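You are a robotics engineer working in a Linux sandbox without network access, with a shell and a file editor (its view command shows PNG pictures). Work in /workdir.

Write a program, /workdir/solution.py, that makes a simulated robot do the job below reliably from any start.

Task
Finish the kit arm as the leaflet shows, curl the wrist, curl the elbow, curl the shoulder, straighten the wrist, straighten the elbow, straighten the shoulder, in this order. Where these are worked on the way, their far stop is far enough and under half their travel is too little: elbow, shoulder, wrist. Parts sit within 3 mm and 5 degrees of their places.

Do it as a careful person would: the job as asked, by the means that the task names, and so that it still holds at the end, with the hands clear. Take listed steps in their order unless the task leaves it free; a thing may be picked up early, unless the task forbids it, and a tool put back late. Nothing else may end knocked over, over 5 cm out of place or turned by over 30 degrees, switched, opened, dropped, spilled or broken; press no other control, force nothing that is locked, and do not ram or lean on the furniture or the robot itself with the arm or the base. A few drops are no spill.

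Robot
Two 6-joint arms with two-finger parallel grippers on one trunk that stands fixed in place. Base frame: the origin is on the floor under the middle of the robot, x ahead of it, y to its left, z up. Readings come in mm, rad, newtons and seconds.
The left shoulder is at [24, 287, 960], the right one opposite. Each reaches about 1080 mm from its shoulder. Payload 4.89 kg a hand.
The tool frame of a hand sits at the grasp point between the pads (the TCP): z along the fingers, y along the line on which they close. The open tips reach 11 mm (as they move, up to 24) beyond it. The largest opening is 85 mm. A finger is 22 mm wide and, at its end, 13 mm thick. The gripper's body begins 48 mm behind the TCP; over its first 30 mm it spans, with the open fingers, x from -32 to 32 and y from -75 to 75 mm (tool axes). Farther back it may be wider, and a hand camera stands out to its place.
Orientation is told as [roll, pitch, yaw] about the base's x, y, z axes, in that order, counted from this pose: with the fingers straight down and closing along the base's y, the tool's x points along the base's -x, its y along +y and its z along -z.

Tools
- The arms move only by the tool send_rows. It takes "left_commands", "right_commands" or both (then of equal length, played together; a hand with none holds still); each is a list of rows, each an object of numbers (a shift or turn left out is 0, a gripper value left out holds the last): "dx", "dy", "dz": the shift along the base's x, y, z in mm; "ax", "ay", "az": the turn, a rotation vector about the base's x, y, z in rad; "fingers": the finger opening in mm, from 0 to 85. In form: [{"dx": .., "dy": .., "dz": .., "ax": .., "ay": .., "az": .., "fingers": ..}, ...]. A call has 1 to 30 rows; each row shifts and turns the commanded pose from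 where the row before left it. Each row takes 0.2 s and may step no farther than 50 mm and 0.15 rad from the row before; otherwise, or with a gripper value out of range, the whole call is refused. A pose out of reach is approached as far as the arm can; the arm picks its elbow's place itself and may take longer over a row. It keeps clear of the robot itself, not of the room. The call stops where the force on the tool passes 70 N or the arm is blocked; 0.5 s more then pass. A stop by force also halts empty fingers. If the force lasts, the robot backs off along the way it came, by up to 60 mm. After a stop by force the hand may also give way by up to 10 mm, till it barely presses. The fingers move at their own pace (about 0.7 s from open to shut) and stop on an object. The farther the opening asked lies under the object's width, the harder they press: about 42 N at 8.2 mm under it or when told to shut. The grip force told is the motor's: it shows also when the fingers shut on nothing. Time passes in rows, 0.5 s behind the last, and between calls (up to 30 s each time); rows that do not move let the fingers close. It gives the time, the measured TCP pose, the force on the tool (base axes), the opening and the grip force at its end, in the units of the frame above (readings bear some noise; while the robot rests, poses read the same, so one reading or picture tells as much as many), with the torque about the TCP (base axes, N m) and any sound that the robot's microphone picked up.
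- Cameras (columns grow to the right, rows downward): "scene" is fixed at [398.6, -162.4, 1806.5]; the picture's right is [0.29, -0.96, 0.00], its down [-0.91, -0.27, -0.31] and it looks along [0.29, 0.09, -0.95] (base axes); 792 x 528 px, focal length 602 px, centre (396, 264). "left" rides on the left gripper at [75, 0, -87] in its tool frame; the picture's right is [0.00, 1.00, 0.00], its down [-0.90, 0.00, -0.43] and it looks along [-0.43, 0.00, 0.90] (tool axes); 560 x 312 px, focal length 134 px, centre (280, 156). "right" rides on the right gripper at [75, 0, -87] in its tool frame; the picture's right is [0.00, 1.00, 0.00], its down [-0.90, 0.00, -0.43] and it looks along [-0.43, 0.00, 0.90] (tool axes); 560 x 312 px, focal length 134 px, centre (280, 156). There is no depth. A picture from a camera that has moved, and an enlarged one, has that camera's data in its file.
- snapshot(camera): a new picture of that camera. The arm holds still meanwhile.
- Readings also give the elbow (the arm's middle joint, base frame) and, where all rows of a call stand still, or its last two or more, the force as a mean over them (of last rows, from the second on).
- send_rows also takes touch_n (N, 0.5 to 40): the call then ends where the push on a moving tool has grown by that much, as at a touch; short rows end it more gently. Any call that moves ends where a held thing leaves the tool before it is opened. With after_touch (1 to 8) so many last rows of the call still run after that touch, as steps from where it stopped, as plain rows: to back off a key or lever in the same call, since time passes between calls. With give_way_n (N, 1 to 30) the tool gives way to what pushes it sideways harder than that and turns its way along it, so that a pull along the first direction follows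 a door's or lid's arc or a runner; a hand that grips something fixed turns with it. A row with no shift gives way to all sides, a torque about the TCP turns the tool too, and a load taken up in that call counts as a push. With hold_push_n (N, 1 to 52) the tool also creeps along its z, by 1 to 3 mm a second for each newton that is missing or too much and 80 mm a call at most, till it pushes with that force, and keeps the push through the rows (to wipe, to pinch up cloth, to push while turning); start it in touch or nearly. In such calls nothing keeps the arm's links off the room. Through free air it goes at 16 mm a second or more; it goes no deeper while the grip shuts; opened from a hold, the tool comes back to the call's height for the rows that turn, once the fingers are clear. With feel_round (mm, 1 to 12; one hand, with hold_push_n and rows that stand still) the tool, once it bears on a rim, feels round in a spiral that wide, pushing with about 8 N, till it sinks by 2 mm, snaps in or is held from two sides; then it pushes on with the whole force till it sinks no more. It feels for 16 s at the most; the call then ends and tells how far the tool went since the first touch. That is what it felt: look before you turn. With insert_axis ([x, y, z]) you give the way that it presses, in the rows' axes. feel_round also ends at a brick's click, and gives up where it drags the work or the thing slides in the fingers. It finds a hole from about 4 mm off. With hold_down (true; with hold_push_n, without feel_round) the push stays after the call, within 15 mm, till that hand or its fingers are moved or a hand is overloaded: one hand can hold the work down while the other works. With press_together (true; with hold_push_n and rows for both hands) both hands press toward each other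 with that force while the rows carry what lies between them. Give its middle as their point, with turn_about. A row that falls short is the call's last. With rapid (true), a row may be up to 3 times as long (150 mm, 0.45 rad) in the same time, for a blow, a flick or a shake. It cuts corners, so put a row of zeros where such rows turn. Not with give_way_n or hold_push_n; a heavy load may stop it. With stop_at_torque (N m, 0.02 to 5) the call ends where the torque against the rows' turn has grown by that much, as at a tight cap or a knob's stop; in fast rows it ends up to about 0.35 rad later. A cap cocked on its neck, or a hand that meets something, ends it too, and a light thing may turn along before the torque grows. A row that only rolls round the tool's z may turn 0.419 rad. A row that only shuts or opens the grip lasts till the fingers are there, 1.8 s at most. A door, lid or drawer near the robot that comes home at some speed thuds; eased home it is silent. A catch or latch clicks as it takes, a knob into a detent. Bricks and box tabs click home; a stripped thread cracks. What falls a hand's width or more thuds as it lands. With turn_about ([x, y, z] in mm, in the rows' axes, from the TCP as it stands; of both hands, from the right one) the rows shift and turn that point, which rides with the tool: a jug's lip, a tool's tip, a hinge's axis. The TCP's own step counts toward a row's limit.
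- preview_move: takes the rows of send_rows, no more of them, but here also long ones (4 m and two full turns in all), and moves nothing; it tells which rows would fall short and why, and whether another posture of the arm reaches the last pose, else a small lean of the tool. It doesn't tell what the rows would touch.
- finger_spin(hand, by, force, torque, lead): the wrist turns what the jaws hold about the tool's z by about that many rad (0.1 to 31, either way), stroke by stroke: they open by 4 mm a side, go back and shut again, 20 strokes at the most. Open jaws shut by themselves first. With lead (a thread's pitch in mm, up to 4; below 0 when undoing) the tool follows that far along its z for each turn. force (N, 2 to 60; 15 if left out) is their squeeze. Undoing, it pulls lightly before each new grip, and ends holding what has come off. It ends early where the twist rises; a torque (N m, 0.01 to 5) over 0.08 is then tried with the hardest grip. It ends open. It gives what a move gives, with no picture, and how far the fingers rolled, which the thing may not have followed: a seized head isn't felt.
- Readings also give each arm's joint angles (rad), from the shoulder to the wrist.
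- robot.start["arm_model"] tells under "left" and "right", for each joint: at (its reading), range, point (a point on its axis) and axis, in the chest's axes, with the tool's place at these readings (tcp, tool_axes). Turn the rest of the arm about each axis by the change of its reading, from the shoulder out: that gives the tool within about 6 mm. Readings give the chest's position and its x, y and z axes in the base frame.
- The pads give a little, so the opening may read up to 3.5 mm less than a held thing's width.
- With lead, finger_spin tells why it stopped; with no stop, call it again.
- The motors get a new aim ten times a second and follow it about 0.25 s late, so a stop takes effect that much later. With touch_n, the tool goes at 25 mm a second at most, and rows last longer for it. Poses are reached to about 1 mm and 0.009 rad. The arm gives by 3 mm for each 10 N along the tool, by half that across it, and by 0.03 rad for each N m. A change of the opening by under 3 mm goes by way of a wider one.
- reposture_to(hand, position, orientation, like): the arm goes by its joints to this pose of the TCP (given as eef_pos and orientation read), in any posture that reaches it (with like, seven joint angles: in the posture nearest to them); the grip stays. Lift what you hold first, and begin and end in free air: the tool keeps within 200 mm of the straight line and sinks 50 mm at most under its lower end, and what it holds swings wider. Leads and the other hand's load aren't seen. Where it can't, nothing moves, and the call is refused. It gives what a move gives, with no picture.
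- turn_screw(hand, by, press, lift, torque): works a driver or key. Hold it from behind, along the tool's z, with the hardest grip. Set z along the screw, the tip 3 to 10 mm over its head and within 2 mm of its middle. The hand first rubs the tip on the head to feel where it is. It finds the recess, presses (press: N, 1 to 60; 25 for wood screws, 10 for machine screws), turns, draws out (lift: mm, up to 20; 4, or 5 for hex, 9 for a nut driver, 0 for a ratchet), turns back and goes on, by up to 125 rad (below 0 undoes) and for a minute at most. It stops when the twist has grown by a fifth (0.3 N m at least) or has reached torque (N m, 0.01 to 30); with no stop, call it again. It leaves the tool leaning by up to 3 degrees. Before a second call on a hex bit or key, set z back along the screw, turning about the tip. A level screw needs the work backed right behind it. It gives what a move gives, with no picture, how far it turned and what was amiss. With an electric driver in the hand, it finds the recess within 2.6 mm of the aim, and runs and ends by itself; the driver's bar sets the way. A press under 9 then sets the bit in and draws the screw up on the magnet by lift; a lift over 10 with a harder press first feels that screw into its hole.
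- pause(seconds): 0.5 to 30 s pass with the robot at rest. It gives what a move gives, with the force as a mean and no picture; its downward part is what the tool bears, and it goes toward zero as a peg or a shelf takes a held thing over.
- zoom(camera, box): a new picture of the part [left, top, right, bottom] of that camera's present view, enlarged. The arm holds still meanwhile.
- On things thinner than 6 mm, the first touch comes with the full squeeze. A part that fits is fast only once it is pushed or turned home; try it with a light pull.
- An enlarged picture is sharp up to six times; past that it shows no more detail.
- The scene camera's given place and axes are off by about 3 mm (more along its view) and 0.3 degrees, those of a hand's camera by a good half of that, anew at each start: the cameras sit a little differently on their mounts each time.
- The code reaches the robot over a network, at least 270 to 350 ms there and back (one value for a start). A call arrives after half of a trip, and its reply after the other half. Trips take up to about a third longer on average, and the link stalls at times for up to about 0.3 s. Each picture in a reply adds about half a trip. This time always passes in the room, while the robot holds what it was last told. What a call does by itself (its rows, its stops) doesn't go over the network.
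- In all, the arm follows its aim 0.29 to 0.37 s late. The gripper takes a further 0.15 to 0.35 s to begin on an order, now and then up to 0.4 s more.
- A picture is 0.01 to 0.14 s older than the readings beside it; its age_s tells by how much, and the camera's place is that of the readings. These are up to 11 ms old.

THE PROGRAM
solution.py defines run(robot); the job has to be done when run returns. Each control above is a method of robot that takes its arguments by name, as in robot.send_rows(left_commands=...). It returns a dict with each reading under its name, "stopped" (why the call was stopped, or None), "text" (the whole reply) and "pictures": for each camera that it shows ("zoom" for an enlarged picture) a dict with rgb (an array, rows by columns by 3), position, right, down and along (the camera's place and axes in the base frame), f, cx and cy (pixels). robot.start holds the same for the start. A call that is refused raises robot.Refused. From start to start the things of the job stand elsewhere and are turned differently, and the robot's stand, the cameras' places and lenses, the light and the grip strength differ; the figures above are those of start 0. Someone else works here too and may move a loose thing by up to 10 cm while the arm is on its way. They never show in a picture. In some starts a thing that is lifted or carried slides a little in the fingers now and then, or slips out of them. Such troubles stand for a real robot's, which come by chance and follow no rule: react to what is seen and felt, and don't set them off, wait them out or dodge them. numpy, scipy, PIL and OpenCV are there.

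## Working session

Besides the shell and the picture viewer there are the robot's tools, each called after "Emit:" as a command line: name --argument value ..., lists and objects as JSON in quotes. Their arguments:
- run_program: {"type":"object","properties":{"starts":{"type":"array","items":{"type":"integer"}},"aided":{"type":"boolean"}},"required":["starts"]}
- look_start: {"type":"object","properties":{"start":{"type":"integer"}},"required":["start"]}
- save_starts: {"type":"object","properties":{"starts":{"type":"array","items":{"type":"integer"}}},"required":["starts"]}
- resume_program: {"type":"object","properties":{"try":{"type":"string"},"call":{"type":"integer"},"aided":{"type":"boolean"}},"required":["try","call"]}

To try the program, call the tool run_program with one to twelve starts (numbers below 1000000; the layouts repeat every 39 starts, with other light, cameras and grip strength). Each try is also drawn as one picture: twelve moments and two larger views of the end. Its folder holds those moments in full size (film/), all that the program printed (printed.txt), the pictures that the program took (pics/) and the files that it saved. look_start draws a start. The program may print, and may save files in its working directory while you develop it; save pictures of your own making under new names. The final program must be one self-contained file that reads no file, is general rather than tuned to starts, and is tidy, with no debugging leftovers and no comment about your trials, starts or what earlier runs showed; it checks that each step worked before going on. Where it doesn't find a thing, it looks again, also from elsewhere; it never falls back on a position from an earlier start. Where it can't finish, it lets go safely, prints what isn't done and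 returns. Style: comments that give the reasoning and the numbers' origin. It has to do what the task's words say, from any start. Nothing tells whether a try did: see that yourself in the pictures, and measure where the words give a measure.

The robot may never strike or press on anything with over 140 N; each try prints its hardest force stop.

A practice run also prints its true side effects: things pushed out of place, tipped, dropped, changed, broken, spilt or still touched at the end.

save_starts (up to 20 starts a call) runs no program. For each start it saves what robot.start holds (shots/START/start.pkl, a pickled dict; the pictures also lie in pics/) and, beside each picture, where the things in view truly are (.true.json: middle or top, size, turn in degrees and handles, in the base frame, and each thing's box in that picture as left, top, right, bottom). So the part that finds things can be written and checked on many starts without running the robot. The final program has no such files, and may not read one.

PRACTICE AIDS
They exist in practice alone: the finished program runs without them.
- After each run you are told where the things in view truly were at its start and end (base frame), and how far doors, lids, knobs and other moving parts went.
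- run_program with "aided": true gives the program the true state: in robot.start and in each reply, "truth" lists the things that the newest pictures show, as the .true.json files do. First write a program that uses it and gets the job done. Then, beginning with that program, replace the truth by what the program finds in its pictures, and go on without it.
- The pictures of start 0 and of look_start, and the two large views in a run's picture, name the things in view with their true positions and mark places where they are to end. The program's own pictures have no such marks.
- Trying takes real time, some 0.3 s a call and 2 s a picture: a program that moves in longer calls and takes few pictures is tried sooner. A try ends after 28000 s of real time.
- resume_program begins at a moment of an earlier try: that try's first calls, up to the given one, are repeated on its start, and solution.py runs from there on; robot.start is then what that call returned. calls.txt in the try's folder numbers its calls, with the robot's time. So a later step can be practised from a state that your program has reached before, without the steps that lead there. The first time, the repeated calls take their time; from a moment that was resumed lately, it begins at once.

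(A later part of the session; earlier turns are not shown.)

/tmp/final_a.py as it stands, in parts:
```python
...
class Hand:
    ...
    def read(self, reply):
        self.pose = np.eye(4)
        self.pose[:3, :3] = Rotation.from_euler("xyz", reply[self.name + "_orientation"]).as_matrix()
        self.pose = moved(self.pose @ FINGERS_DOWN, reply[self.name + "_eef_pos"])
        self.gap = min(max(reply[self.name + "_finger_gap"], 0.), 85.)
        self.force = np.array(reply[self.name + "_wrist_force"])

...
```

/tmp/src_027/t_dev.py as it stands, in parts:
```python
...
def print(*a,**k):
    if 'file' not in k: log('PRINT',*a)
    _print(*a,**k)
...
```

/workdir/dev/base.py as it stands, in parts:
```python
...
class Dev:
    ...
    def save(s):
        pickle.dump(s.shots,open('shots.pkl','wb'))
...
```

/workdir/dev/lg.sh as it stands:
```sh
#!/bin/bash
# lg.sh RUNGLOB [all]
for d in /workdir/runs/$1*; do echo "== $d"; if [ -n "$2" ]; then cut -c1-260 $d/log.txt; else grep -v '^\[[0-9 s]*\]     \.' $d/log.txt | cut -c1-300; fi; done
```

View /tmp/m.png

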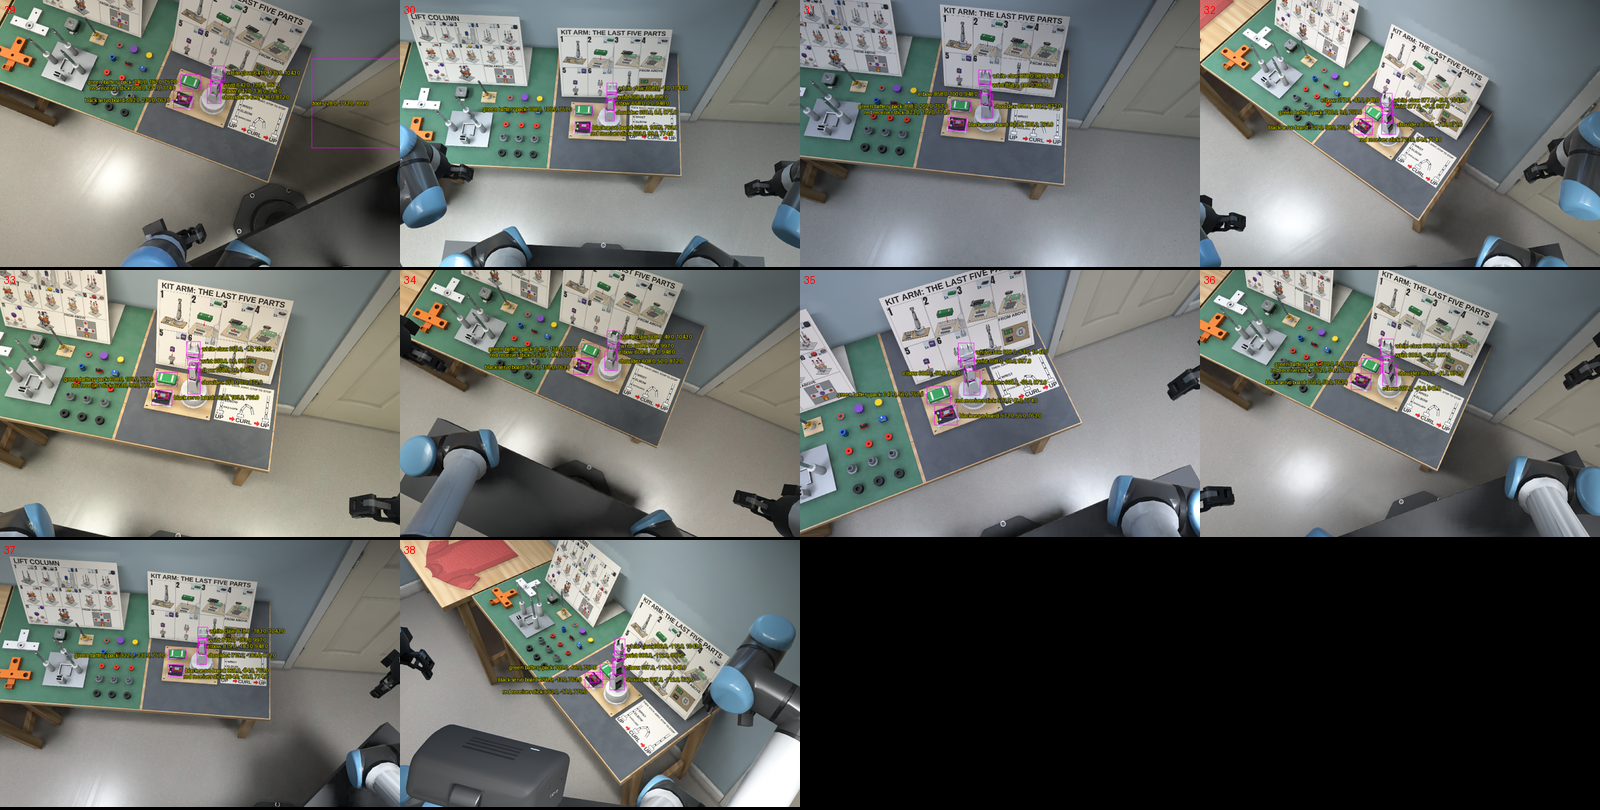

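```bash
cd /workdir; cat > dev/sheet.py <<'EOF'
import sys,glob
from PIL import Image,ImageDraw
rows=[a.split(':') for a in sys.argv[1:]]
W=Image.new('RGB',(1600,185*len(rows)))
for r,(d,ns) in enumerate(rows):
    for k,n in enumerate(ns.split(',')):
        i=Image.open(f'/workdir/runs/{d}/pics/{int(n):03d}_zoom.png').convert('RGB'); i.thumbnail((320,183))
        ImageDraw.Draw(i).text((2,2),d[-7:]+' '+n,fill='yellow'); W.paste(i,(k*320,r*185))
W.save('/tmp/m.png')
EOF
for n in 31 33 34; do echo $n: $(ls runs/028_start$n/pics/*_zoom.png | xargs -n1 basename | head -60 | tr '\n' ' ' | sed 's/_zoom.png//g'); done; python3 dev/sheet.py 028_start36:17,21,25,29,34 028_start36:35,36,38,39,42 028_start36:44,47,59,73,77
```

```text
31: 001 002 006 007 009 010 011 012 013 014 017 018 021 022 025 026 029 042 043 046 048 051 063 077 080 091 102 105 117 132 134 146 149 156 168 170 181 182 185 187 189 192 193 194 195 196 197 198 199 200 201 202 203 205 208 211 225 234 246 248
33: 001 002 006 007 009 010 011 012 013 014 017 018 021 022 025 026 029 045 046 047 048 049 052 054 057 071 081 084 095 109 112 124 126 141 147 149 159 171 174 183 194 197 211 212 214 216 219 222 223 224 225 226 227 228 229 230 232 234 238 239
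34: 001 002 006 007 009 010 011 012 013 014 017 018 021 022 025 026 029 040 041 044 046 049 066 067 068 069 072 074 077 088 097 100 109 120 122 132 143 145 147 158 169 171 179 191 193 194 195 198 199 200 212 213 228 229 241 242 254 255 266 267xargs: basename: terminated by signal 13
xargs: basename: terminated by signal 13
xargs: basename: terminated by signal 13
```

View /tmp/m.png

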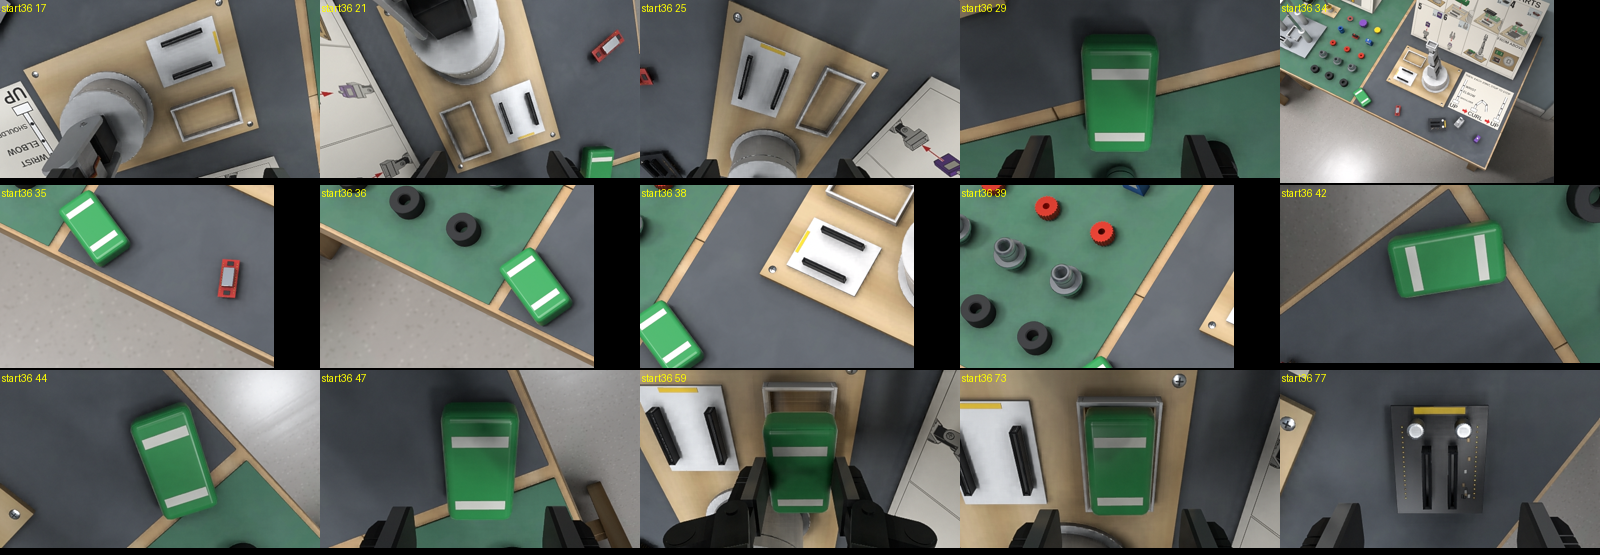

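```bash
cd /workdir; python3 dev/sheet.py 028_start31:29,42,46,51,63 028_start34:29,40,44,49,66 028_start34:67,72,77,88,97 028_start33:29,45,52,57,71 028_start33:84,95,109,112,124 028_start33:126,141,147,149,159;  sed -n 22,36p runs/028_start31/calls.txt | tr '\n' ';'; echo; sed -n 22,36p runs/028_start34/calls.txt | tr '\n' ';'; grep -h -c "did not come up" runs/02[5-7]_*/printed.txt | tr '\n' ' '; grep -h -B2 "did not come up" runs/02[0-7]_*/log.txt | grep -i 'stop' | cut -c1-260 | head
```

```text
22 64.2 s send_rows;23 64.5 s zoom;24 68.6 s send_rows;25 69.8 s send_rows;26 71.0 s send_rows;27 72.2 s send_rows;28 74.2 s send_rows;29 78.3 s send_rows;30 80.5 s send_rows;31 82.3 s send_rows;32 87.1 s send_rows;33 87.4 s zoom;34 87.9 s zoom;35 94.0 s send_rows;36 94.3 s zoom;
22 58.6 s send_rows;23 58.9 s zoom;24 63.0 s send_rows;25 64.1 s send_rows;26 66.6 s send_rows;27 69.9 s send_rows;28 72.0 s send_rows;29 73.8 s send_rows;30 77.6 s send_rows;31 77.9 s zoom;32 78.4 s zoom;33 83.6 s send_rows;34 84.0 s zoom;35 87.5 s send_rows;36 87.9 s zoom;0 0 1 0 0 0 0 0 0 0 0 0 0 0 0 0 0 0 0 0 0 0 0 0 0 0 0 0 0 0 0 0 
```

View /tmp/m.png

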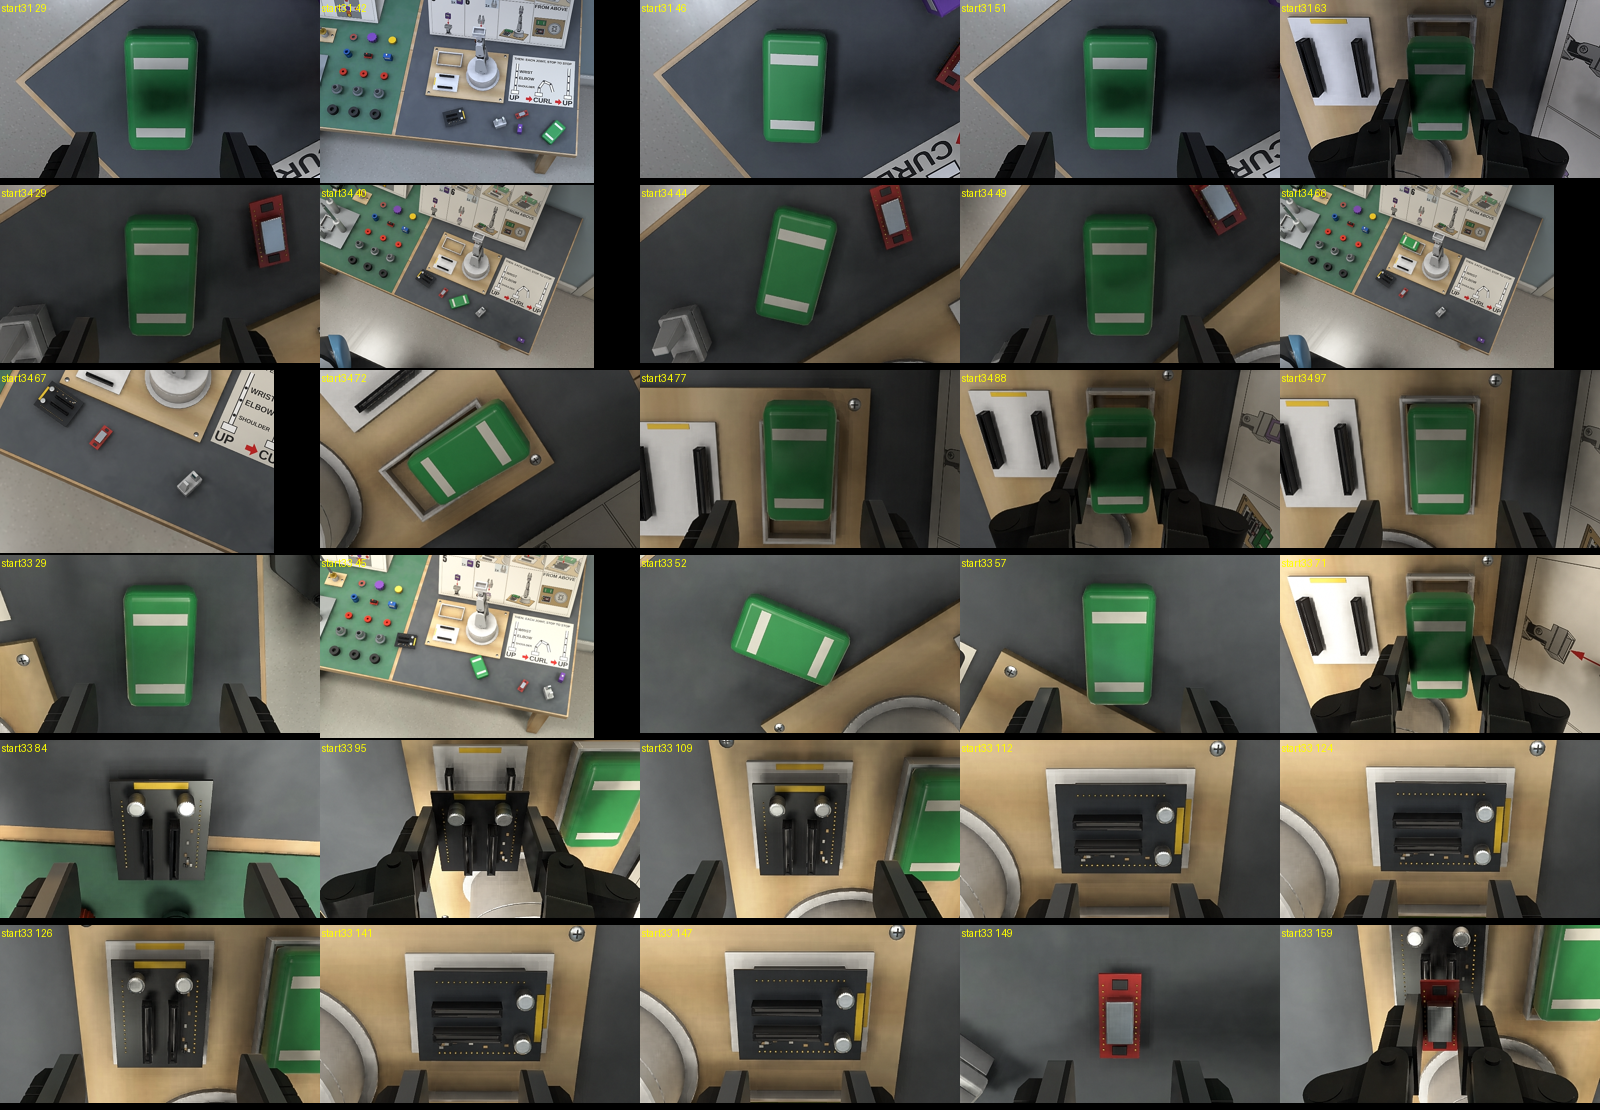

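```bash
cd /workdir; cp -r src /tmp/src_028; dev/build.sh t_dev.py
```

```text
(no output)
```

Emit:
run_program --starts '[33,31,34,36,32,68,70,72,76]' --aided true

```text
start 33: the program ran to its end; ended at 673 s after 285 calls; force stops 0; side effects: none; picture: runs/029_start33/film.png
truly, at the start (base frame, mm): green battery pack middle [509.0, -56.0, 751.0], turned -99.0 degrees; black servo board middle [577.0, 218.0, 751.0], turned 94.0 degrees; red receiver stick middle [509.0, -151.0, 750.0], turned -23.0 degrees; purple claw servo middle [554.0, -255.0, 758.0], turned -10.0 degrees; white claw middle [501.0, -224.0, 768.0], turned -155.0 degrees; wrist middle [658.0, 0.0, 997.0], turned to 0.0 degrees (shut 0.0, open 50.0); elbow middle [658.0, 0.0, 948.0], turned to 0.0 degrees (shut 0.0, open 80.0); shoulder middle [658.0, 0.0, 872.0], turned to 0.0 degrees (shut 0.0, open 30.0); flanged rod bearing middle [563.0, 291.0, 760.0], turned -90.0 degrees; black bump stop middle [503.0, 291.0, 750.0], turned -90.0 degrees; red thumb nut middle [623.0, 291.0, 748.0], turned 90.0 degrees; flanged rod bearing middle [563.0, 353.0, 760.0], turned -90.0 degrees; blue micro servo middle [683.0, 291.0, 758.0], turned -90.0 degrees; black bump stop middle [503.0, 353.0, 750.0], turned -90.0 degrees
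truly, at the end (base frame, mm): green battery pack middle [698.0, 105.0, 757.0], turned 90.0 degrees; black servo board middle [623.0, 105.0, 763.0], turned -90.0 degrees; red receiver stick middle [623.0, 99.0, 775.0], turned -90.0 degrees; purple claw servo middle [658.0, -1.0, 1015.0], turned 90.0 degrees; white claw middle [658.0, -1.0, 1043.0], turned -90.0 degrees; wrist middle [658.0, 0.0, 997.0], turned to 0.9 degrees (shut 0.0, open 50.0); elbow middle [658.0, 0.0, 948.0], turned to 0.1 degrees (shut 0.0, open 80.0); shoulder middle [658.0, 0.0, 872.0], turned to 0.0 degrees (shut 0.0, open 30.0)
truly, parts that move: wrist turns from 0 (shut) to 50 (open) degrees: 0 at the start, 0 to 50 on the way, 0.9 at the end; elbow turns from 0 (shut) to 80 (open) degrees: 0 at the start, 0 to 80 on the way, 0.1 at the end; shoulder turns from 0 (shut) to 30 (open) degrees: 0 at the start, 0 to 30 on the way, 0 at the end
the left hand was stopped: stopped in row 14 (left hand): the held thing left the tool; the commanded pose is now the measured one
done

start 31: the program ran to its end; ended at 633 s after 272 calls; force stops 0; side effects: none; picture: runs/029_start31/film.png
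truly, at the start (base frame, mm): green battery pack middle [700.0, -123.0, 751.0], turned -37.0 degrees; black servo board middle [719.0, 165.0, 751.0], turned 112.0 degrees; red receiver stick middle [748.0, -26.0, 750.0], turned 117.0 degrees; purple claw servo middle [703.0, -24.0, 758.0], turned 179.0 degrees; white claw middle [714.0, 33.0, 768.0], turned 114.0 degrees; wrist middle [858.0, 100.0, 997.0], turned to 0.0 degrees (shut 0.0, open 50.0); elbow middle [858.0, 100.0, 948.0], turned to 0.0 degrees (shut 0.0, open 80.0); shoulder middle [858.0, 100.0, 872.0], turned to 0.0 degrees (shut 0.0, open 30.0)
truly, at the end (base frame, mm): green battery pack middle [898.0, 205.0, 757.0], turned -90.0 degrees; black servo board middle [823.0, 205.0, 763.0], turned -90.0 degrees; red receiver stick middle [823.0, 199.0, 775.0], turned 90.0 degrees; purple claw servo middle [858.0, 99.0, 1015.0], turned -90.0 degrees; white claw middle [858.0, 98.0, 1043.0], turned 90.0 degrees; wrist middle [858.0, 99.0, 997.0], turned to 1.3 degrees (shut 0.0, open 50.0); elbow middle [858.0, 100.0, 948.0], turned to 0.1 degrees (shut 0.0, open 80.0); shoulder middle [858.0, 100.0, 872.0], turned to 0.0 degrees (shut 0.0, open 30.0)
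truly, parts that move: wrist turns from 0 (shut) to 50 (open) degrees: 0 at the start, 0 to 50 on the way, 1.3 at the end; elbow turns from 0 (shut) to 80 (open) degrees: 0 at the start, 0 to 80 on the way, 0.1 at the end; shoulder turns from 0 (shut) to 30 (open) degrees: 0 at the start, 0 to 30 on the way, 0 at the end
the left hand was stopped: stopped in row 30 (left hand): the held thing left the tool; the commanded pose is now the measured one
done

start 34: the program ran to its end; ended at 551 s after 256 calls; force stops 0; side effects: none; picture: runs/029_start34/film.png
truly, at the start (base frame, mm): green battery pack middle [469.0, 55.0, 751.0], turned 150.0 degrees; black servo board middle [497.0, 195.0, 751.0], turned -102.0 degrees; red receiver stick middle [475.0, 116.0, 750.0], turned 166.0 degrees; purple claw servo middle [429.0, -191.0, 758.0], turned 88.0 degrees; white claw middle [463.0, -30.0, 768.0], turned 157.0 degrees; wrist middle [608.0, 50.0, 997.0], turned to 0.0 degrees (shut 0.0, open 50.0); elbow middle [608.0, 50.0, 948.0], turned to 0.0 degrees (shut 0.0, open 80.0); shoulder middle [608.0, 50.0, 872.0], turned to 0.0 degrees (shut 0.0, open 30.0)
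truly, at the end (base frame, mm): green battery pack middle [648.0, 156.0, 757.0], turned 90.0 degrees; black servo board middle [573.0, 155.0, 763.0], turned -90.0 degrees; red receiver stick middle [573.0, 150.0, 775.0], turned 90.0 degrees; purple claw servo middle [608.0, 50.0, 1015.0], turned 90.0 degrees; white claw middle [608.0, 50.0, 1043.0], turned 90.0 degrees; wrist middle [608.0, 50.0, 997.0], turned to 0.0 degrees (shut 0.0, open 50.0); elbow middle [608.0, 50.0, 948.0], turned to -0.0 degrees (shut 0.0, open 80.0); shoulder middle [608.0, 50.0, 872.0], turned to -0.0 degrees (shut 0.0, open 30.0)
truly, parts that move: wrist turns from 0 (shut) to 50 (open) degrees: 0 at the start, 0 to 50 on the way, 0 at the end; elbow turns from 0 (shut) to 80 (open) degrees: 0 at the start, 0 to 80 on the way, -0 at the end; shoulder turns from 0 (shut) to 30 (open) degrees: 0 at the start, 0 to 30 on the way, -0 at the end
done

start 36: the program ran to its end; ended at 490 s after 224 calls; force stops 0; side effects: none; picture: runs/029_start36/film.png
truly, at the start (base frame, mm): green battery pack middle [683.0, 198.0, 751.0], turned -152.0 degrees; black servo board middle [448.0, 6.0, 751.0], turned 74.0 degrees; red receiver stick middle [539.0, 119.0, 750.0], turned -23.0 degrees; purple claw servo middle [355.0, -104.0, 758.0], turned -58.0 degrees; white claw middle [427.0, -67.0, 768.0], turned -60.0 degrees; wrist middle [607.0, -41.0, 997.0], turned to 0.0 degrees (shut 0.0, open 50.0); elbow middle [607.0, -41.0, 948.0], turned to 0.0 degrees (shut 0.0, open 80.0); shoulder middle [607.0, -41.0, 872.0], turned to 0.0 degrees (shut 0.0, open 30.0); kit arm leaflet middle [734.0, -227.0, 875.0], turned -136.0 degrees
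truly, at the end (base frame, mm): green battery pack middle [709.0, 4.0, 757.0], turned 45.0 degrees; black servo board middle [656.0, 58.0, 763.0], turned -135.0 degrees; red receiver stick middle [652.0, 54.0, 775.0], turned -135.0 degrees; purple claw servo middle [606.0, -42.0, 1015.0], turned 45.0 degrees; white claw middle [606.0, -42.0, 1043.0], turned -135.0 degrees; wrist middle [606.0, -41.0, 997.0], turned to 0.8 degrees (shut 0.0, open 50.0); elbow middle [607.0, -41.0, 948.0], turned to 0.1 degrees (shut 0.0, open 80.0); shoulder middle [607.0, -41.0, 872.0], turned to 0.0 degrees (shut 0.0, open 30.0)
truly, parts that move: wrist turns from 0 (shut) to 50 (open) degrees: 0 at the start, 0 to 50 on the way, 0.8 at the end; elbow turns from 0 (shut) to 80 (open) degrees: 0 at the start, 0 to 80 on the way, 0.1 at the end; shoulder turns from 0 (shut) to 30 (open) degrees: 0 at the start, 0 to 30 on the way, 0 at the end
done

start 32: the program ran to its end; ended at 532 s after 250 calls; force stops 0; side effects: none; picture: runs/029_start32/film.png
truly, at the start (base frame, mm): green battery pack middle [552.0, 20.0, 751.0], turned -137.0 degrees; black servo board middle [657.0, 133.0, 751.0], turned 44.0 degrees; red receiver stick middle [547.0, -174.0, 751.0], turned -65.0 degrees; purple claw servo middle [588.0, -151.0, 759.0], turned 50.0 degrees; white claw middle [456.0, -68.0, 768.0], turned 147.0 degrees; wrist middle [677.0, -41.0, 997.0], turned to 0.0 degrees (shut 0.0, open 50.0); elbow middle [677.0, -41.0, 948.0], turned to 0.0 degrees (shut 0.0, open 80.0); shoulder middle [677.0, -41.0, 872.0], turned to 0.0 degrees (shut 0.0, open 30.0)
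truly, at the end (base frame, mm): green battery pack middle [780.0, 5.0, 757.0], turned 46.0 degrees; black servo board middle [727.0, 58.0, 763.0], turned -135.0 degrees; red receiver stick middle [723.0, 54.0, 774.0], turned -135.0 degrees; purple claw servo middle [677.0, -42.0, 1015.0], turned 45.0 degrees; white claw middle [677.0, -42.0, 1043.0], turned -135.0 degrees; wrist middle [677.0, -41.0, 997.0], turned to 0.9 degrees (shut 0.0, open 50.0); elbow middle [677.0, -41.0, 948.0], turned to 0.1 degrees (shut 0.0, open 80.0); shoulder middle [677.0, -41.0, 872.0], turned to 0.0 degrees (shut 0.0, open 30.0)
truly, parts that move: wrist turns from 0 (shut) to 50 (open) degrees: 0 at the start, 0 to 50 on the way, 0.9 at the end; elbow turns from 0 (shut) to 80 (open) degrees: 0 at the start, 0 to 80 on the way, 0.1 at the end; shoulder turns from 0 (shut) to 30 (open) degrees: 0 at the start, 0 to 30 on the way, 0 at the end
done

start 68: the program ran to its end; ended at 490 s after 219 calls; force stops 0; side effects: none; picture: runs/029_start68/film.png
truly, at the start (base frame, mm): green battery pack middle [689.0, 403.0, 751.0], turned -108.0 degrees; black servo board middle [798.0, 291.0, 751.0], turned -106.0 degrees; red receiver stick middle [588.0, 10.0, 751.0], turned 96.0 degrees; purple claw servo middle [403.0, 153.0, 758.0], turned 176.0 degrees; white claw middle [507.0, -27.0, 769.0], turned 46.0 degrees; wrist middle [642.0, 136.0, 997.0], turned to 0.0 degrees (shut 0.0, open 50.0); elbow middle [642.0, 136.0, 948.0], turned to 0.0 degrees (shut 0.0, open 80.0); shoulder middle [642.0, 136.0, 872.0], turned to 0.0 degrees (shut 0.0, open 30.0)
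truly, at the end (base frame, mm): green battery pack middle [745.0, 181.0, 757.0], turned -135.0 degrees; black servo board middle [692.0, 235.0, 763.0], turned -135.0 degrees; red receiver stick middle [688.0, 231.0, 774.0], turned 45.0 degrees; purple claw servo middle [641.0, 134.0, 1015.0], turned -135.0 degrees; white claw middle [640.0, 134.0, 1043.0], turned 45.0 degrees; wrist middle [641.0, 135.0, 997.0], turned to 0.8 degrees (shut 0.0, open 50.0); elbow middle [642.0, 135.0, 948.0], turned to 0.7 degrees (shut 0.0, open 80.0); shoulder middle [642.0, 136.0, 872.0], turned to 0.0 degrees (shut 0.0, open 30.0); door middle [228.0, -793.0, 999.0], turned to 0.0 degrees (shut 0.0, open 100.0)
truly, parts that move: wrist turns from 0 (shut) to 50 (open) degrees: 0 at the start, 0 to 50 on the way, 0.8 at the end; elbow turns from 0 (shut) to 80 (open) degrees: 0 at the start, 0 to 80 on the way, 0.7 at the end; shoulder turns from 0 (shut) to 30 (open) degrees: 0 at the start, 0 to 30 on the way, 0 at the end; door turns from 0 (shut) to 100 (open) degrees: 0 at the start, 0 to 0 on the way, 0 at the end
done

start 70: the program ran to its end; ended at 542 s after 239 calls; force stops 0; side effects: none; picture: runs/029_start70/film.png
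truly, at the start (base frame, mm): green battery pack middle [700.0, -123.0, 751.0], turned -37.0 degrees; black servo board middle [719.0, 165.0, 751.0], turned 112.0 degrees; red receiver stick middle [748.0, -26.0, 750.0], turned 117.0 degrees; purple claw servo middle [703.0, -24.0, 758.0], turned 179.0 degrees; white claw middle [714.0, 33.0, 768.0], turned 114.0 degrees; wrist middle [858.0, 100.0, 997.0], turned to 0.0 degrees (shut 0.0, open 50.0); elbow middle [858.0, 100.0, 948.0], turned to 0.0 degrees (shut 0.0, open 80.0); shoulder middle [858.0, 100.0, 872.0], turned to 0.0 degrees (shut 0.0, open 30.0)
truly, at the end (base frame, mm): green battery pack middle [898.0, 205.0, 757.0], turned -90.0 degrees; black servo board middle [823.0, 205.0, 763.0], turned -90.0 degrees; red receiver stick middle [823.0, 199.0, 774.0], turned 90.0 degrees; purple claw servo middle [858.0, 99.0, 1015.0], turned -90.0 degrees; white claw middle [858.0, 99.0, 1043.0], turned 90.0 degrees; wrist middle [858.0, 100.0, 997.0], turned to 1.2 degrees (shut 0.0, open 50.0); elbow middle [858.0, 100.0, 948.0], turned to 0.1 degrees (shut 0.0, open 80.0); shoulder middle [858.0, 100.0, 872.0], turned to 0.0 degrees (shut 0.0, open 30.0)
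truly, parts that move: wrist turns from 0 (shut) to 50 (open) degrees: 0 at the start, 0 to 50 on the way, 1.2 at the end; elbow turns from 0 (shut) to 80 (open) degrees: 0 at the start, 0 to 80 on the way, 0.1 at the end; shoulder turns from 0 (shut) to 30 (open) degrees: 0 at the start, 0 to 30 on the way, 0 at the end
done

start 72: the program ran to its end; ended at 516 s after 230 calls; force stops 0; side effects: none; picture: runs/029_start72/film.png
truly, at the start (base frame, mm): green battery pack middle [509.0, -56.0, 751.0], turned -99.0 degrees; black servo board middle [577.0, 218.0, 751.0], turned 94.0 degrees; red receiver stick middle [509.0, -151.0, 750.0], turned -23.0 degrees; purple claw servo middle [554.0, -255.0, 758.0], turned -10.0 degrees; white claw middle [501.0, -224.0, 768.0], turned -155.0 degrees; wrist middle [658.0, 0.0, 997.0], turned to 0.0 degrees (shut 0.0, open 50.0); elbow middle [658.0, 0.0, 948.0], turned to 0.0 degrees (shut 0.0, open 80.0); shoulder middle [658.0, 0.0, 872.0], turned to 0.0 degrees (shut 0.0, open 30.0)
truly, at the end (base frame, mm): green battery pack middle [698.0, 106.0, 757.0], turned 90.0 degrees; black servo board middle [623.0, 105.0, 763.0], turned -90.0 degrees; red receiver stick middle [623.0, 99.0, 775.0], turned -90.0 degrees; purple claw servo middle [658.0, -1.0, 1015.0], turned -90.0 degrees; white claw middle [658.0, -2.0, 1043.0], turned 90.0 degrees; wrist middle [658.0, -1.0, 997.0], turned to 1.0 degrees (shut 0.0, open 50.0); elbow middle [658.0, 0.0, 948.0], turned to 0.3 degrees (shut 0.0, open 80.0); shoulder middle [658.0, 0.0, 872.0], turned to 0.0 degrees (shut 0.0, open 30.0)
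truly, parts that move: wrist turns from 0 (shut) to 50 (open) degrees: 0 at the start, 0 to 50 on the way, 1 at the end; elbow turns from 0 (shut) to 80 (open) degrees: 0 at the start, 0 to 80 on the way, 0.3 at the end; shoulder turns from 0 (shut) to 30 (open) degrees: 0 at the start, 0 to 30 on the way, 0 at the end
done

start 76: the program ran to its end; ended at 629 s after 264 calls; force stops 0; side effects: none; picture: runs/029_start76/film.png
truly, at the start (base frame, mm): green battery pack middle [662.0, -133.0, 751.0], turned -112.0 degrees; black servo board middle [874.0, 61.0, 751.0], turned -124.0 degrees; red receiver stick middle [745.0, -24.0, 750.0], turned -166.0 degrees; purple claw servo middle [595.0, -210.0, 758.0], turned -4.0 degrees; white claw middle [686.0, -50.0, 768.0], turned 62.0 degrees; wrist middle [819.0, -182.0, 997.0], turned to 0.0 degrees (shut 0.0, open 50.0); elbow middle [819.0, -182.0, 948.0], turned to 0.0 degrees (shut 0.0, open 80.0); shoulder middle [819.0, -182.0, 872.0], turned to 0.0 degrees (shut 0.0, open 30.0)
truly, at the end (base frame, mm): green battery pack middle [921.0, -137.0, 757.0], turned -135.0 degrees; black servo board middle [868.0, -83.0, 763.0], turned -135.0 degrees; red receiver stick middle [864.0, -88.0, 774.0], turned -135.0 degrees; purple claw servo middle [816.0, -185.0, 1015.0], turned -135.0 degrees; white claw middle [815.0, -186.0, 1043.0], turned -135.0 degrees; wrist middle [817.0, -184.0, 997.0], turned to 1.3 degrees (shut 0.0, open 50.0); elbow middle [818.0, -183.0, 948.0], turned to 1.4 degrees (shut 0.0, open 80.0); shoulder middle [819.0, -182.0, 872.0], turned to 0.0 degrees (shut 0.0, open 30.0)
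truly, parts that move: wrist turns from 0 (shut) to 50 (open) degrees: 0 at the start, 0 to 50 on the way, 1.3 at the end; elbow turns from 0 (shut) to 80 (open) degrees: 0 at the start, 0 to 80 on the way, 1.4 at the end; shoulder turns from 0 (shut) to 30 (open) degrees: 0 at the start, 0 to 30 on the way, 0 at the end
the left hand was stopped: stopped in row 6 (left hand): the held thing left the tool; the commanded pose is now the measured one
done
```

```bash
cd /workdir; dev/lg.sh 029_start76 | grep 'measure_arm\|bend plan\|swing' | tail -14 | cut -c1-130; python3 - <<'EOF'
import glob,re,math
import numpy as np
out=[]
for d in sorted(glob.glob('/workdir/runs/02[4-9]_*/log.txt')):
    m=re.findall(r'measure_arm ->\s+angles (\S+)/(\S+) (\S+)/(\S+) (\S+)/(\S+)',open(d).read())
    if not m: continue
    a=np.array(m[-1],float); L=np.radians([216,131,61])
    out.append((round(a[1::2]@L,1),round(a[0::2]@L,1),d.split('/')[-2],a[1::2].tolist(),a[0::2].tolist()))
out.sort(reverse=True)
print(len(out)); [print(o) for o in out[:16]]
e=np.array([o[1]-o[0] for o in out if o[0]<8]); print(e.mean(),e.std(),np.median([o[0] for o in out]))
EOF
grep -h 'lower_in' runs/02[6-9]_*/log.txt | grep -v battery | awk '{print $4,$5,$(NF-2)}' | sed 's/->//' | sort | uniq -c; grep -h -c 'push_home servo board\|push_home claw' runs/02[6-9]_*/log.txt | tr '\n' ' '
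```

```text
[210 491s] measure_arm ->  angles 1.3/1.0 79.0/80.0 51.0/50.0 share 0.62 ov54-55 cpu 4
[210 491s]   bend plan shoulder left w26 to 30 z=[ 0.94  0.   -0.34]
[219 515s] swing shoulder ->  angles 30.0/30.0 79.0/80.0 51.0/50.0  cpu 0
[222 518s] measure_arm ->  angles 29.7/30.0 79.6/80.0 50.6/50.0 share 0.66 ov56-57 cpu 4
[222 518s]   bend plan wrist right w22 to 0 z=[-0. -1. -0.]
[231 548s] swing wrist ->  angles 29.7/30.0 79.6/80.0 0.0/0.4  cpu 1
[234 551s] measure_arm ->  angles 29.7/30.0 80.2/80.0 0.2/0.4 share 0.61 ov58-59 cpu 4
[234 551s]   bend plan elbow right w33 to 0 z=[-0.   -0.77 -0.64]
[241 579s] swing elbow ->  angles 29.7/28.6 0.0/1.3 0.2/1.2  cpu 1
[244 583s] measure_arm ->  angles 28.5/28.6 1.4/1.3 1.3/1.2 share 0.71 ov60-61 cpu 4
[244 583s]   bend plan shoulder right w26 to 0 z=[ 0.87  0.   -0.5 ]
[252 607s] swing shoulder ->  angles 0.0/0.0 1.4/1.4 1.3/1.3  cpu 0
[255 609s] measure_arm ->  angles -0.1/0.0 1.6/1.4 1.1/1.3 share 0.68 ov62-63 cpu 3
[262 620s] measure_arm ->  angles 0.1/0.0 1.5/1.4 1.2/1.3 share 0.66 ov67-68 cpu 3
50
(np.float64(5.3), np.float64(5.0), '026_start283', [0.0, 1.9, 0.9], [-0.1, 2.1, 0.5])
(np.float64(5.0), np.float64(4.9), '025_start243', [0.0, 1.8, 0.8], [0.0, 1.9, 0.5])
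(np.float64(4.8), np.float64(4.7), '024_start21', [0.9, 0.1, 1.1], [0.8, 0.4, 0.7])
(np.float64(4.6), np.float64(5.1), '029_start76', [0.0, 1.4, 1.3], [0.1, 1.5, 1.2])
(np.float64(3.7), np.float64(4.1), '025_start261', [0.6, 0.1, 1.1], [0.7, 0.3, 0.7])
(np.float64(3.7), np.float64(4.1), '024_start26', [0.0, 1.2, 0.9], [-0.0, 1.4, 0.8])
(np.float64(3.4), np.float64(3.7), '026_start274', [0.6, 0.1, 0.9], [0.6, 0.3, 0.7])
(np.float64(2.9), np.float64(3.3), '026_start287', [0.4, 0.1, 1.1], [0.5, 0.2, 0.9])
(np.float64(2.9), np.float64(2.7), '026_start275', [0.4, 0.1, 1.1], [0.3, 0.2, 1.0])
(np.float64(2.8), np.float64(2.9), '026_start277', [0.0, 0.1, 2.4], [-0.0, 0.3, 2.1])
(np.float64(2.7), np.float64(2.8), '026_start286', [0.0, 0.1, 2.3], [-0.0, 0.3, 2.0])
(np.float64(2.6), np.float64(3.0), '026_start280', [0.4, 0.1, 0.8], [0.4, 0.4, 0.5])
(np.float64(2.5), np.float64(2.7), '029_start68', [0.0, 0.7, 0.8], [0.1, 0.8, 0.5])
(np.float64(2.2), np.float64(2.6), '024_start24', [0.0, 0.6, 0.8], [0.2, 0.4, 0.9])
(np.float64(2.0), np.float64(1.8), '026_start278', [0.1, 0.3, 0.9], [-0.0, 0.6, 0.4])
(np.float64(2.0), np.float64(1.7), '027_start338', [0.0, 0.5, 0.8], [-0.2, 0.9, 0.4])
-0.08199999999999999 0.9607684424459413 1.3
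      1 claw  3
     33 claw  4
     33 claw servo 3
     13 receiver  1
     20 receiver  2
     33 servo board 1
0 0 0 0 0 0 0 0 0 0 0 0 0 0 0 0 0 0 0 0 0 0 0 0 0 0 0 0 0 0 0 0 1 
```

```bash
cd /workdir; python3 - <<'EOF'
L=[l.split() for l in open('/workdir/runs/028_start33/calls.txt')]
t0=0;s=''
z=0
for n,t,_,c in L:
    t=float(t)
    if c=='zoom': z+=1
    if 32<=z<=47 or 60<int(n)<150: s+= (f'\n[{n} zoom]' if c=='zoom' else f' {t-t0:.1f}')
    t0=t
print(s[:2200])
EOF
grep -h -o 'heard:[^|]*' runs/02[3-9]_*/log.txt | cut -c1-90 | sed 's/[0-9.]\+/N/g' | sort | uniq -c | sort -rn | head -20; cat runs/025_*/printed.txt | grep -c 'did not come up'; grep -h -B6 'did not come up' runs/025_*/log.txt | cut -c1-250
```

```text
 1.4 1.3 2.0 1.8
[65 zoom] 8.0
[67 zoom] 4.6 1.1 1.3 1.2 2.2 3.6 6.7 2.0
[76 zoom] 2.2 1.1 1.4 1.4 1.4 1.5 1.5 1.4 1.4 1.1 2.4 1.8
[89 zoom] 4.5
[91 zoom] 3.1 1.6 1.4 1.4 1.3 1.5 1.5 1.2 2.0 2.3
[102 zoom] 4.8
[104 zoom] 4.6 1.2 1.3 1.2 1.2 1.3 2.2 1.5 1.7 2.4 1.8 4.0
[117 zoom] 3.1 1.4 1.9 2.3
[122 zoom] 5.4
[124 zoom] 4.3 1.3 1.2 1.3 2.0 3.6 4.2 1.6
[133 zoom] 2.1 1.2 1.5 1.4 1.5 1.4 1.5 1.3 2.4 1.8
[144 zoom] 7.3
[146 zoom] 4.0 1.2 1.2 2.0 3.6 5.2 1.3
[154 zoom] 2.2 1.3 1.1 1.7 1.4 1.3 1.4 1.4 2.0 1.8
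[165 zoom] 5.3
[167 zoom] 4.4 1.3 1.2 1.2 1.3 2.2 3.9 4.5 1.7 1.6 3.2 4.0
[180 zoom]
[181 zoom] 5.4
[183 zoom] 2.9
[185 zoom] 3.6
[187 zoom] 33.1
    229 heard: snap
      5 heard: thud
      4 heard: thud stopped in row N (left hand): the held thing left the tool; the commanded pos
      2 heard: thud, thud
1
[27 71s]     . l 1   [715.2, 65.8, 769.9] F [0.1, -0.1, -0.3] T [0.01, 0.01, -0.01] gap 80.5 0.0  
[28 72s]     . l 1   [715.0, 64.9, 769.6] F [-0.3, 0.4, -1.1] T [-0.02, 0.0, -0.01] gap 80.5 0.1  
[29 74s]     . l 3  0.0 [714.9, 64.9, 769.7] F [-0.8, -0.3, 0.8] T [0.0, -0.01, 0.0] gap 68.2 43.4  
[30 77s]     . l 13 {'touch_n': 8}  [716.3, 65.7, 815.9] F [-0.2, -0.2, -0.7] T [0.01, 0.01, 0.02] gap 4.2 2.0 stopped in row 12 (left hand): the held thing left the tool; the commanded pose is now the measured one stopped in row 12 (left hand): the 
[31 80s]     . l 3  80.0 [716.3, 65.7, 816.1] F [1.2, 1.3, 0.1] T [0.0, 0.0, -0.01] gap 80.9 0.0  
[32 82s]     . l 4   [697.1, 56.2, 868.9] F [1.1, -0.1, 0.2] T [0.04, 0.01, 0.01] gap 80.9 0.1  
[32 82s] pick_up battery -> FAIL Trouble('the battery did not come up')   cpu 0
[32 82s] PRINT the battery did not come up
```

```bash
cd /workdir; for d in runs/02[79]_*; do dev/lg.sh $(basename $d) | grep 'lower_in receiver\|check_seat receiver\|push_home receiver' | head -4 | cut -c1-125 | grep -A3 'catches 1'; done | head -24; echo; dev/lg.sh 029_start33 all | grep -A22 'measure_load servo board' | cut -c1-150 | head -20; sed -n 20,45p src/t_dev.py | cut -c1-220
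```

```text
[81 183s] lower_in receiver ->  True at 0.4 -0.2 1.1 | -0.1 -0.3 -0.2 catches 1  cpu 0
[84 187s] check_seat receiver left ->  True at -0.9 -0.1 0.1 | -0.5 0.3 -0.0 err [-0.4 -0.6 -1.3] yaw 0.1 tilt 1/0 ev 0.79 sh
[86 191s] check_seat receiver left ->  True at -0.1 -0.8 0.5 | -0.9 -0.4 0.0 err [ 0.9 -0.3 -0.9] yaw 0.2 tilt 1/0 ev 0.70 sh
[95 206s] check_seat receiver left ->  True at 0.0 0.0 0.0 | 0.0 0.0 0.0 err [ 0.3  0.3 -1.4] yaw 0.2 tilt 0/0 ev 0.75 share 
[86 181s] lower_in receiver ->  True at -0.1 -0.4 0.9 | -0.2 -0.1 -0.2 catches 1  cpu 0
[89 185s] check_seat receiver left ->  True at 0.7 0.2 0.0 | 0.8 -0.6 -0.2 err [-0.1 -0.5 -1. ] yaw -0.1 tilt 1/0 ev 0.79 sha
[92 197s] check_seat receiver left ->  True at 0.3 -0.8 -0.5 | 0.3 -1.1 -0.0 err [-0.4  0.3 -1.5] yaw 0.1 tilt 1/0 ev 0.83 sh
[103 213s] check_seat receiver left ->  True at 0.0 0.0 0.0 | 0.0 0.0 0.0 err [ 0.1 -0.3 -1. ] yaw 0.0 tilt 0/1 ev 0.71 share
[86 208s] lower_in receiver ->  True at -0.5 0.1 1.3 | -0.3 0.2 0.2 catches 1  cpu 0
[89 212s] check_seat receiver left ->  True at 0.4 0.0 0.4 | 0.4 0.0 0.3 err [-0.4 -1.5 -1.1] yaw 0.4 tilt 0/0 ev 0.80 share 
[92 224s] check_seat receiver left ->  True at -0.3 -0.8 -0.2 | -0.2 -0.8 0.5 err [-0.5 -0.2 -1.7] yaw 0.7 tilt 1/0 ev 0.81 s
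[102 240s] check_seat receiver left ->  True at 0.0 0.0 0.0 | 0.0 0.0 0.0 err [-0.3 -0.8 -0.5] yaw 0.1 tilt 0/1 ev 0.75 share
[156 378s] lower_in receiver ->  True at 0.1 0.0 1.8 | 0.1 -0.3 -0.1 catches 1  cpu 0
[159 383s] check_seat receiver left ->  True at 0.7 0.2 0.7 | 0.9 -1.0 -0.0 err [-0.4 -1.7 -2. ] yaw 0.1 tilt 1/0 ev 0.82 sha
[162 396s] check_seat receiver left ->  True at -0.1 -0.4 1.0 | 0.3 -0.3 -0.1 err [-0.9  0.4 -1.7] yaw 0.1 tilt 0/0 ev 0.76 s
[173 413s] check_seat receiver left ->  True at 0.0 0.0 0.0 | 0.0 0.0 0.0 err [-0.5 -0.  -0.7] yaw 0.2 tilt 0/0 ev 0.79 share
[103 236s] lower_in receiver ->  True at -0.5 0.3 1.1 | 0.6 0.7 0.1 catches 1  cpu 0
[106 240s] check_seat receiver right ->  True at -0.2 0.5 0.6 | -0.2 0.2 -0.3 err [ 0.9  0.3 -0.5] yaw -0.1 tilt 0/1 ev 0.78 
[108 244s] check_seat receiver right ->  True at -0.3 0.5 0.7 | -0.6 0.6 -0.0 err [ 0.8  0.2 -0.5] yaw 0.1 tilt 1/1 ev 0.74 s
[121 263s] check_seat receiver right ->  True at 0.0 0.0 0.0 | 0.0 0.0 0.0 err [ 0.2  0.3 -0.1] yaw 0.2 tilt 0/3 ev 0.83 shar
[85 186s] lower_in receiver ->  True at 0.1 -0.1 1.6 | 0.3 0.1 0.3 catches 1  cpu 0
[88 190s] check_seat receiver left ->  True at 0.5 0.2 0.5 | 0.7 -0.8 0.2 err [ 0.2 -1.  -1.7] yaw 0.3 tilt 1/0 ev 0.79 share
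[91 202s] check_seat receiver left ->  True at -0.3 -0.7 0.6 | 0.4 -1.0 0.5 err [-0.2 -0.2 -1.6] yaw 0.5 tilt 1/0 ev 0.76 sha
[101 218s] check_seat receiver left ->  True at 0.0 0.0 0.0 | 0.0 0.0 0.0 err [ 0.1 -0.9 -0.2] yaw 0.0 tilt 0/0 ev 0.75 share

[51 132s] measure_load servo board ->  moved 0.2 0.0 0.5 | 0.2 -0.2 -0.2 err [-0.3 -0.9  0. ] yaw -0.3 tilt 0/0 angles 0.0/0.0 0.0/0.0 0.0/0.0 kit 657
[52 135s]     . l 3   [623.9, 116.1, 788.5] F [-0.8, 0.6, 0.4] T [0.0, -0.01, -0.01] gap 45.7 27.6  
[53 136s]     . l 1   [622.7, 114.6, 791.0] F [-0.5, -0.2, 0.2] T [-0.02, 0.0, -0.01] gap 45.7 27.9  
[54 137s]     . l 1   [622.7, 115.9, 789.7] F [0.0, -0.5, 0.3] T [0.0, 0.0, 0.03] gap 45.7 27.9  
[55 139s]     . l 1   [622.6, 115.9, 789.7] F [-1.7, 0.1, -0.4] T [0.01, -0.01, 0.02] gap 45.7 27.7  
[56 140s]     . l 1   [624.0, 113.8, 788.7] F [0.1, -0.5, 0.1] T [0.01, -0.01, -0.04] gap 45.7 27.7  
[57 141s]     . l 1   [622.0, 114.5, 789.6] F [-0.7, -0.2, 0.3] T [0.01, -0.02, 0.03] gap 45.7 27.5  
[58 142s]     . l 2   [620.9, 114.3, 787.3] F [0.4, 0.2, -0.7] T [-0.01, 0.02, -0.01] gap 45.7 27.7  
[59 144s]     . l 2   [622.8, 114.3, 784.9] F [3.2, 0.3, 1.6] T [-0.04, -0.11, 0.08] gap 45.7 27.9  
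[60 145s]     . l 2   [623.1, 114.2, 784.2] F [2.6, 0.1, 5.4] T [-0.04, -0.03, 0.01] gap 45.7 27.5  
[61 147s]     . l 2   [622.9, 114.7, 782.5] F [-2.0, 1.9, 9.3] T [-0.08, 0.02, -0.05] gap 45.7 27.1  
[62 148s]     . l 2   [623.0, 114.5, 779.4] F [-3.2, 2.9, 10.4] T [0.04, 0.07, -0.09] gap 45.7 28.0  heard: snap
[63 149s]     . l 1   [623.0, 114.4, 779.4] F [-3.2, 2.9, 3.3] T [-0.04, 0.02, -0.1] gap 45.7 28.0  
[63 149s] lower_in servo board ->  True at 0.3 0.0 -0.4 | -0.1 0.1 0.1 catches 1  cpu 0
[64 152s]     . l 3  57.8 [622.9, 114.5, 779.5] F [0.0, -0.2, 0.1] T [-0.03, 0.0, -0.04] gap 58.0 0.0  
[65 154s]     . l 4   [623.4, 123.3, 833.0] F [-0.2, -0.2, -0.2] T [0.01, -0.03, 0.01] gap 58.0 0.1  
[66 154s] check_seat servo board left ->  True at 0.0 0.0 0.0 | 0.0 0.0 0.0 err [ 0.2 -0.1  0.2] yaw 0.0 tilt 0/0 ev 0.77 share 0.80 ov20-20 cpu 0
[66 154s] plan receiver ->  receiver left w16/28 t[0, 0] h5.0/0  cpu 1
[67 159s]     . l 12  28.0 [512.0, -147.3, 824.5] F [-1.1, 0.4, -0.1] T [-0.01, -0.02, -0.04] gap 28.1 0.0  
[68 159s]   search receiver 0.8s [(1.77, 510, -151, 749, 1.0), (1.77, 510, -151, 749, 1.0), (0.55, 508, -147, 749, 1.0), (0.51, 507, -147, 749, 1.0)] 
        if not e.count: continue
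        for q,o,w in zip(view.project(e.points)[0],e.offsets,e.trust):
            x,y=(q*k).astype(int); im[y:y+2,x:x+2]=(0,255,0) if abs(o)<max(1,.3*e.scale) and w>.2 else (255,0,0) if w>.2 else (0,0,255)
    cv2.putText(im,f'{NOV[0]} {tag}',(5,20),0,.6,(255,255,0),2)
    cv2.imwrite(f'ov_{NOV[0]:03d}.jpg',im[...,::-1]); NOV[0]+=1
class Spy:
    def __init__(s,r): s.r=r; s.start=r.start; s.Refused=r.Refused
    def __getattr__(s,n):
        def call(**k):
            r=getattr(s.r,n)(**k); CLOCK[1]+=1; CLOCK[0]=r.get('t',CLOCK[0])
            for t in r.get('truth',[]): TRUTH[t['name']]=t
            if n=='send_rows':
                h='left' if 'left_commands' in k else 'right'; rows=k[h+'_commands']
                extra=[l for l in r['text'].split('\n') if not l.startswith(('t:','left_','right_','chest','left joints','right joints','truth'))]
                log('    .',h[0],len(rows),{a:b for a,b in k.items() if 'commands' not in a} or '',rows[0].get('fingers',''),r[h+'_eef_pos'],'F',r[h+'_wrist_force'],'T',r[h+'_ft_torque'],'gap',r[h+'_finger_gap'],r[h+'_gr
            return r
        return call
SHAPES={k:v for k,v in list(globals().items()) if isinstance(v,Shape)}
class Pk(pickle.Pickler):
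    def persistent_id(s,o):
        if isinstance(o,Shape):
            for k,v in SHAPES.items():
                if v is o: return k
        if isinstance(o,type) and globals().get(o.__name__) is o and o.__module__==Thing.__module__: return o.__name__
        if isinstance(o,(Spy,Robot)): return 'robot'
        if isinstance(o,list) and len(o)>500: return 'list'
```

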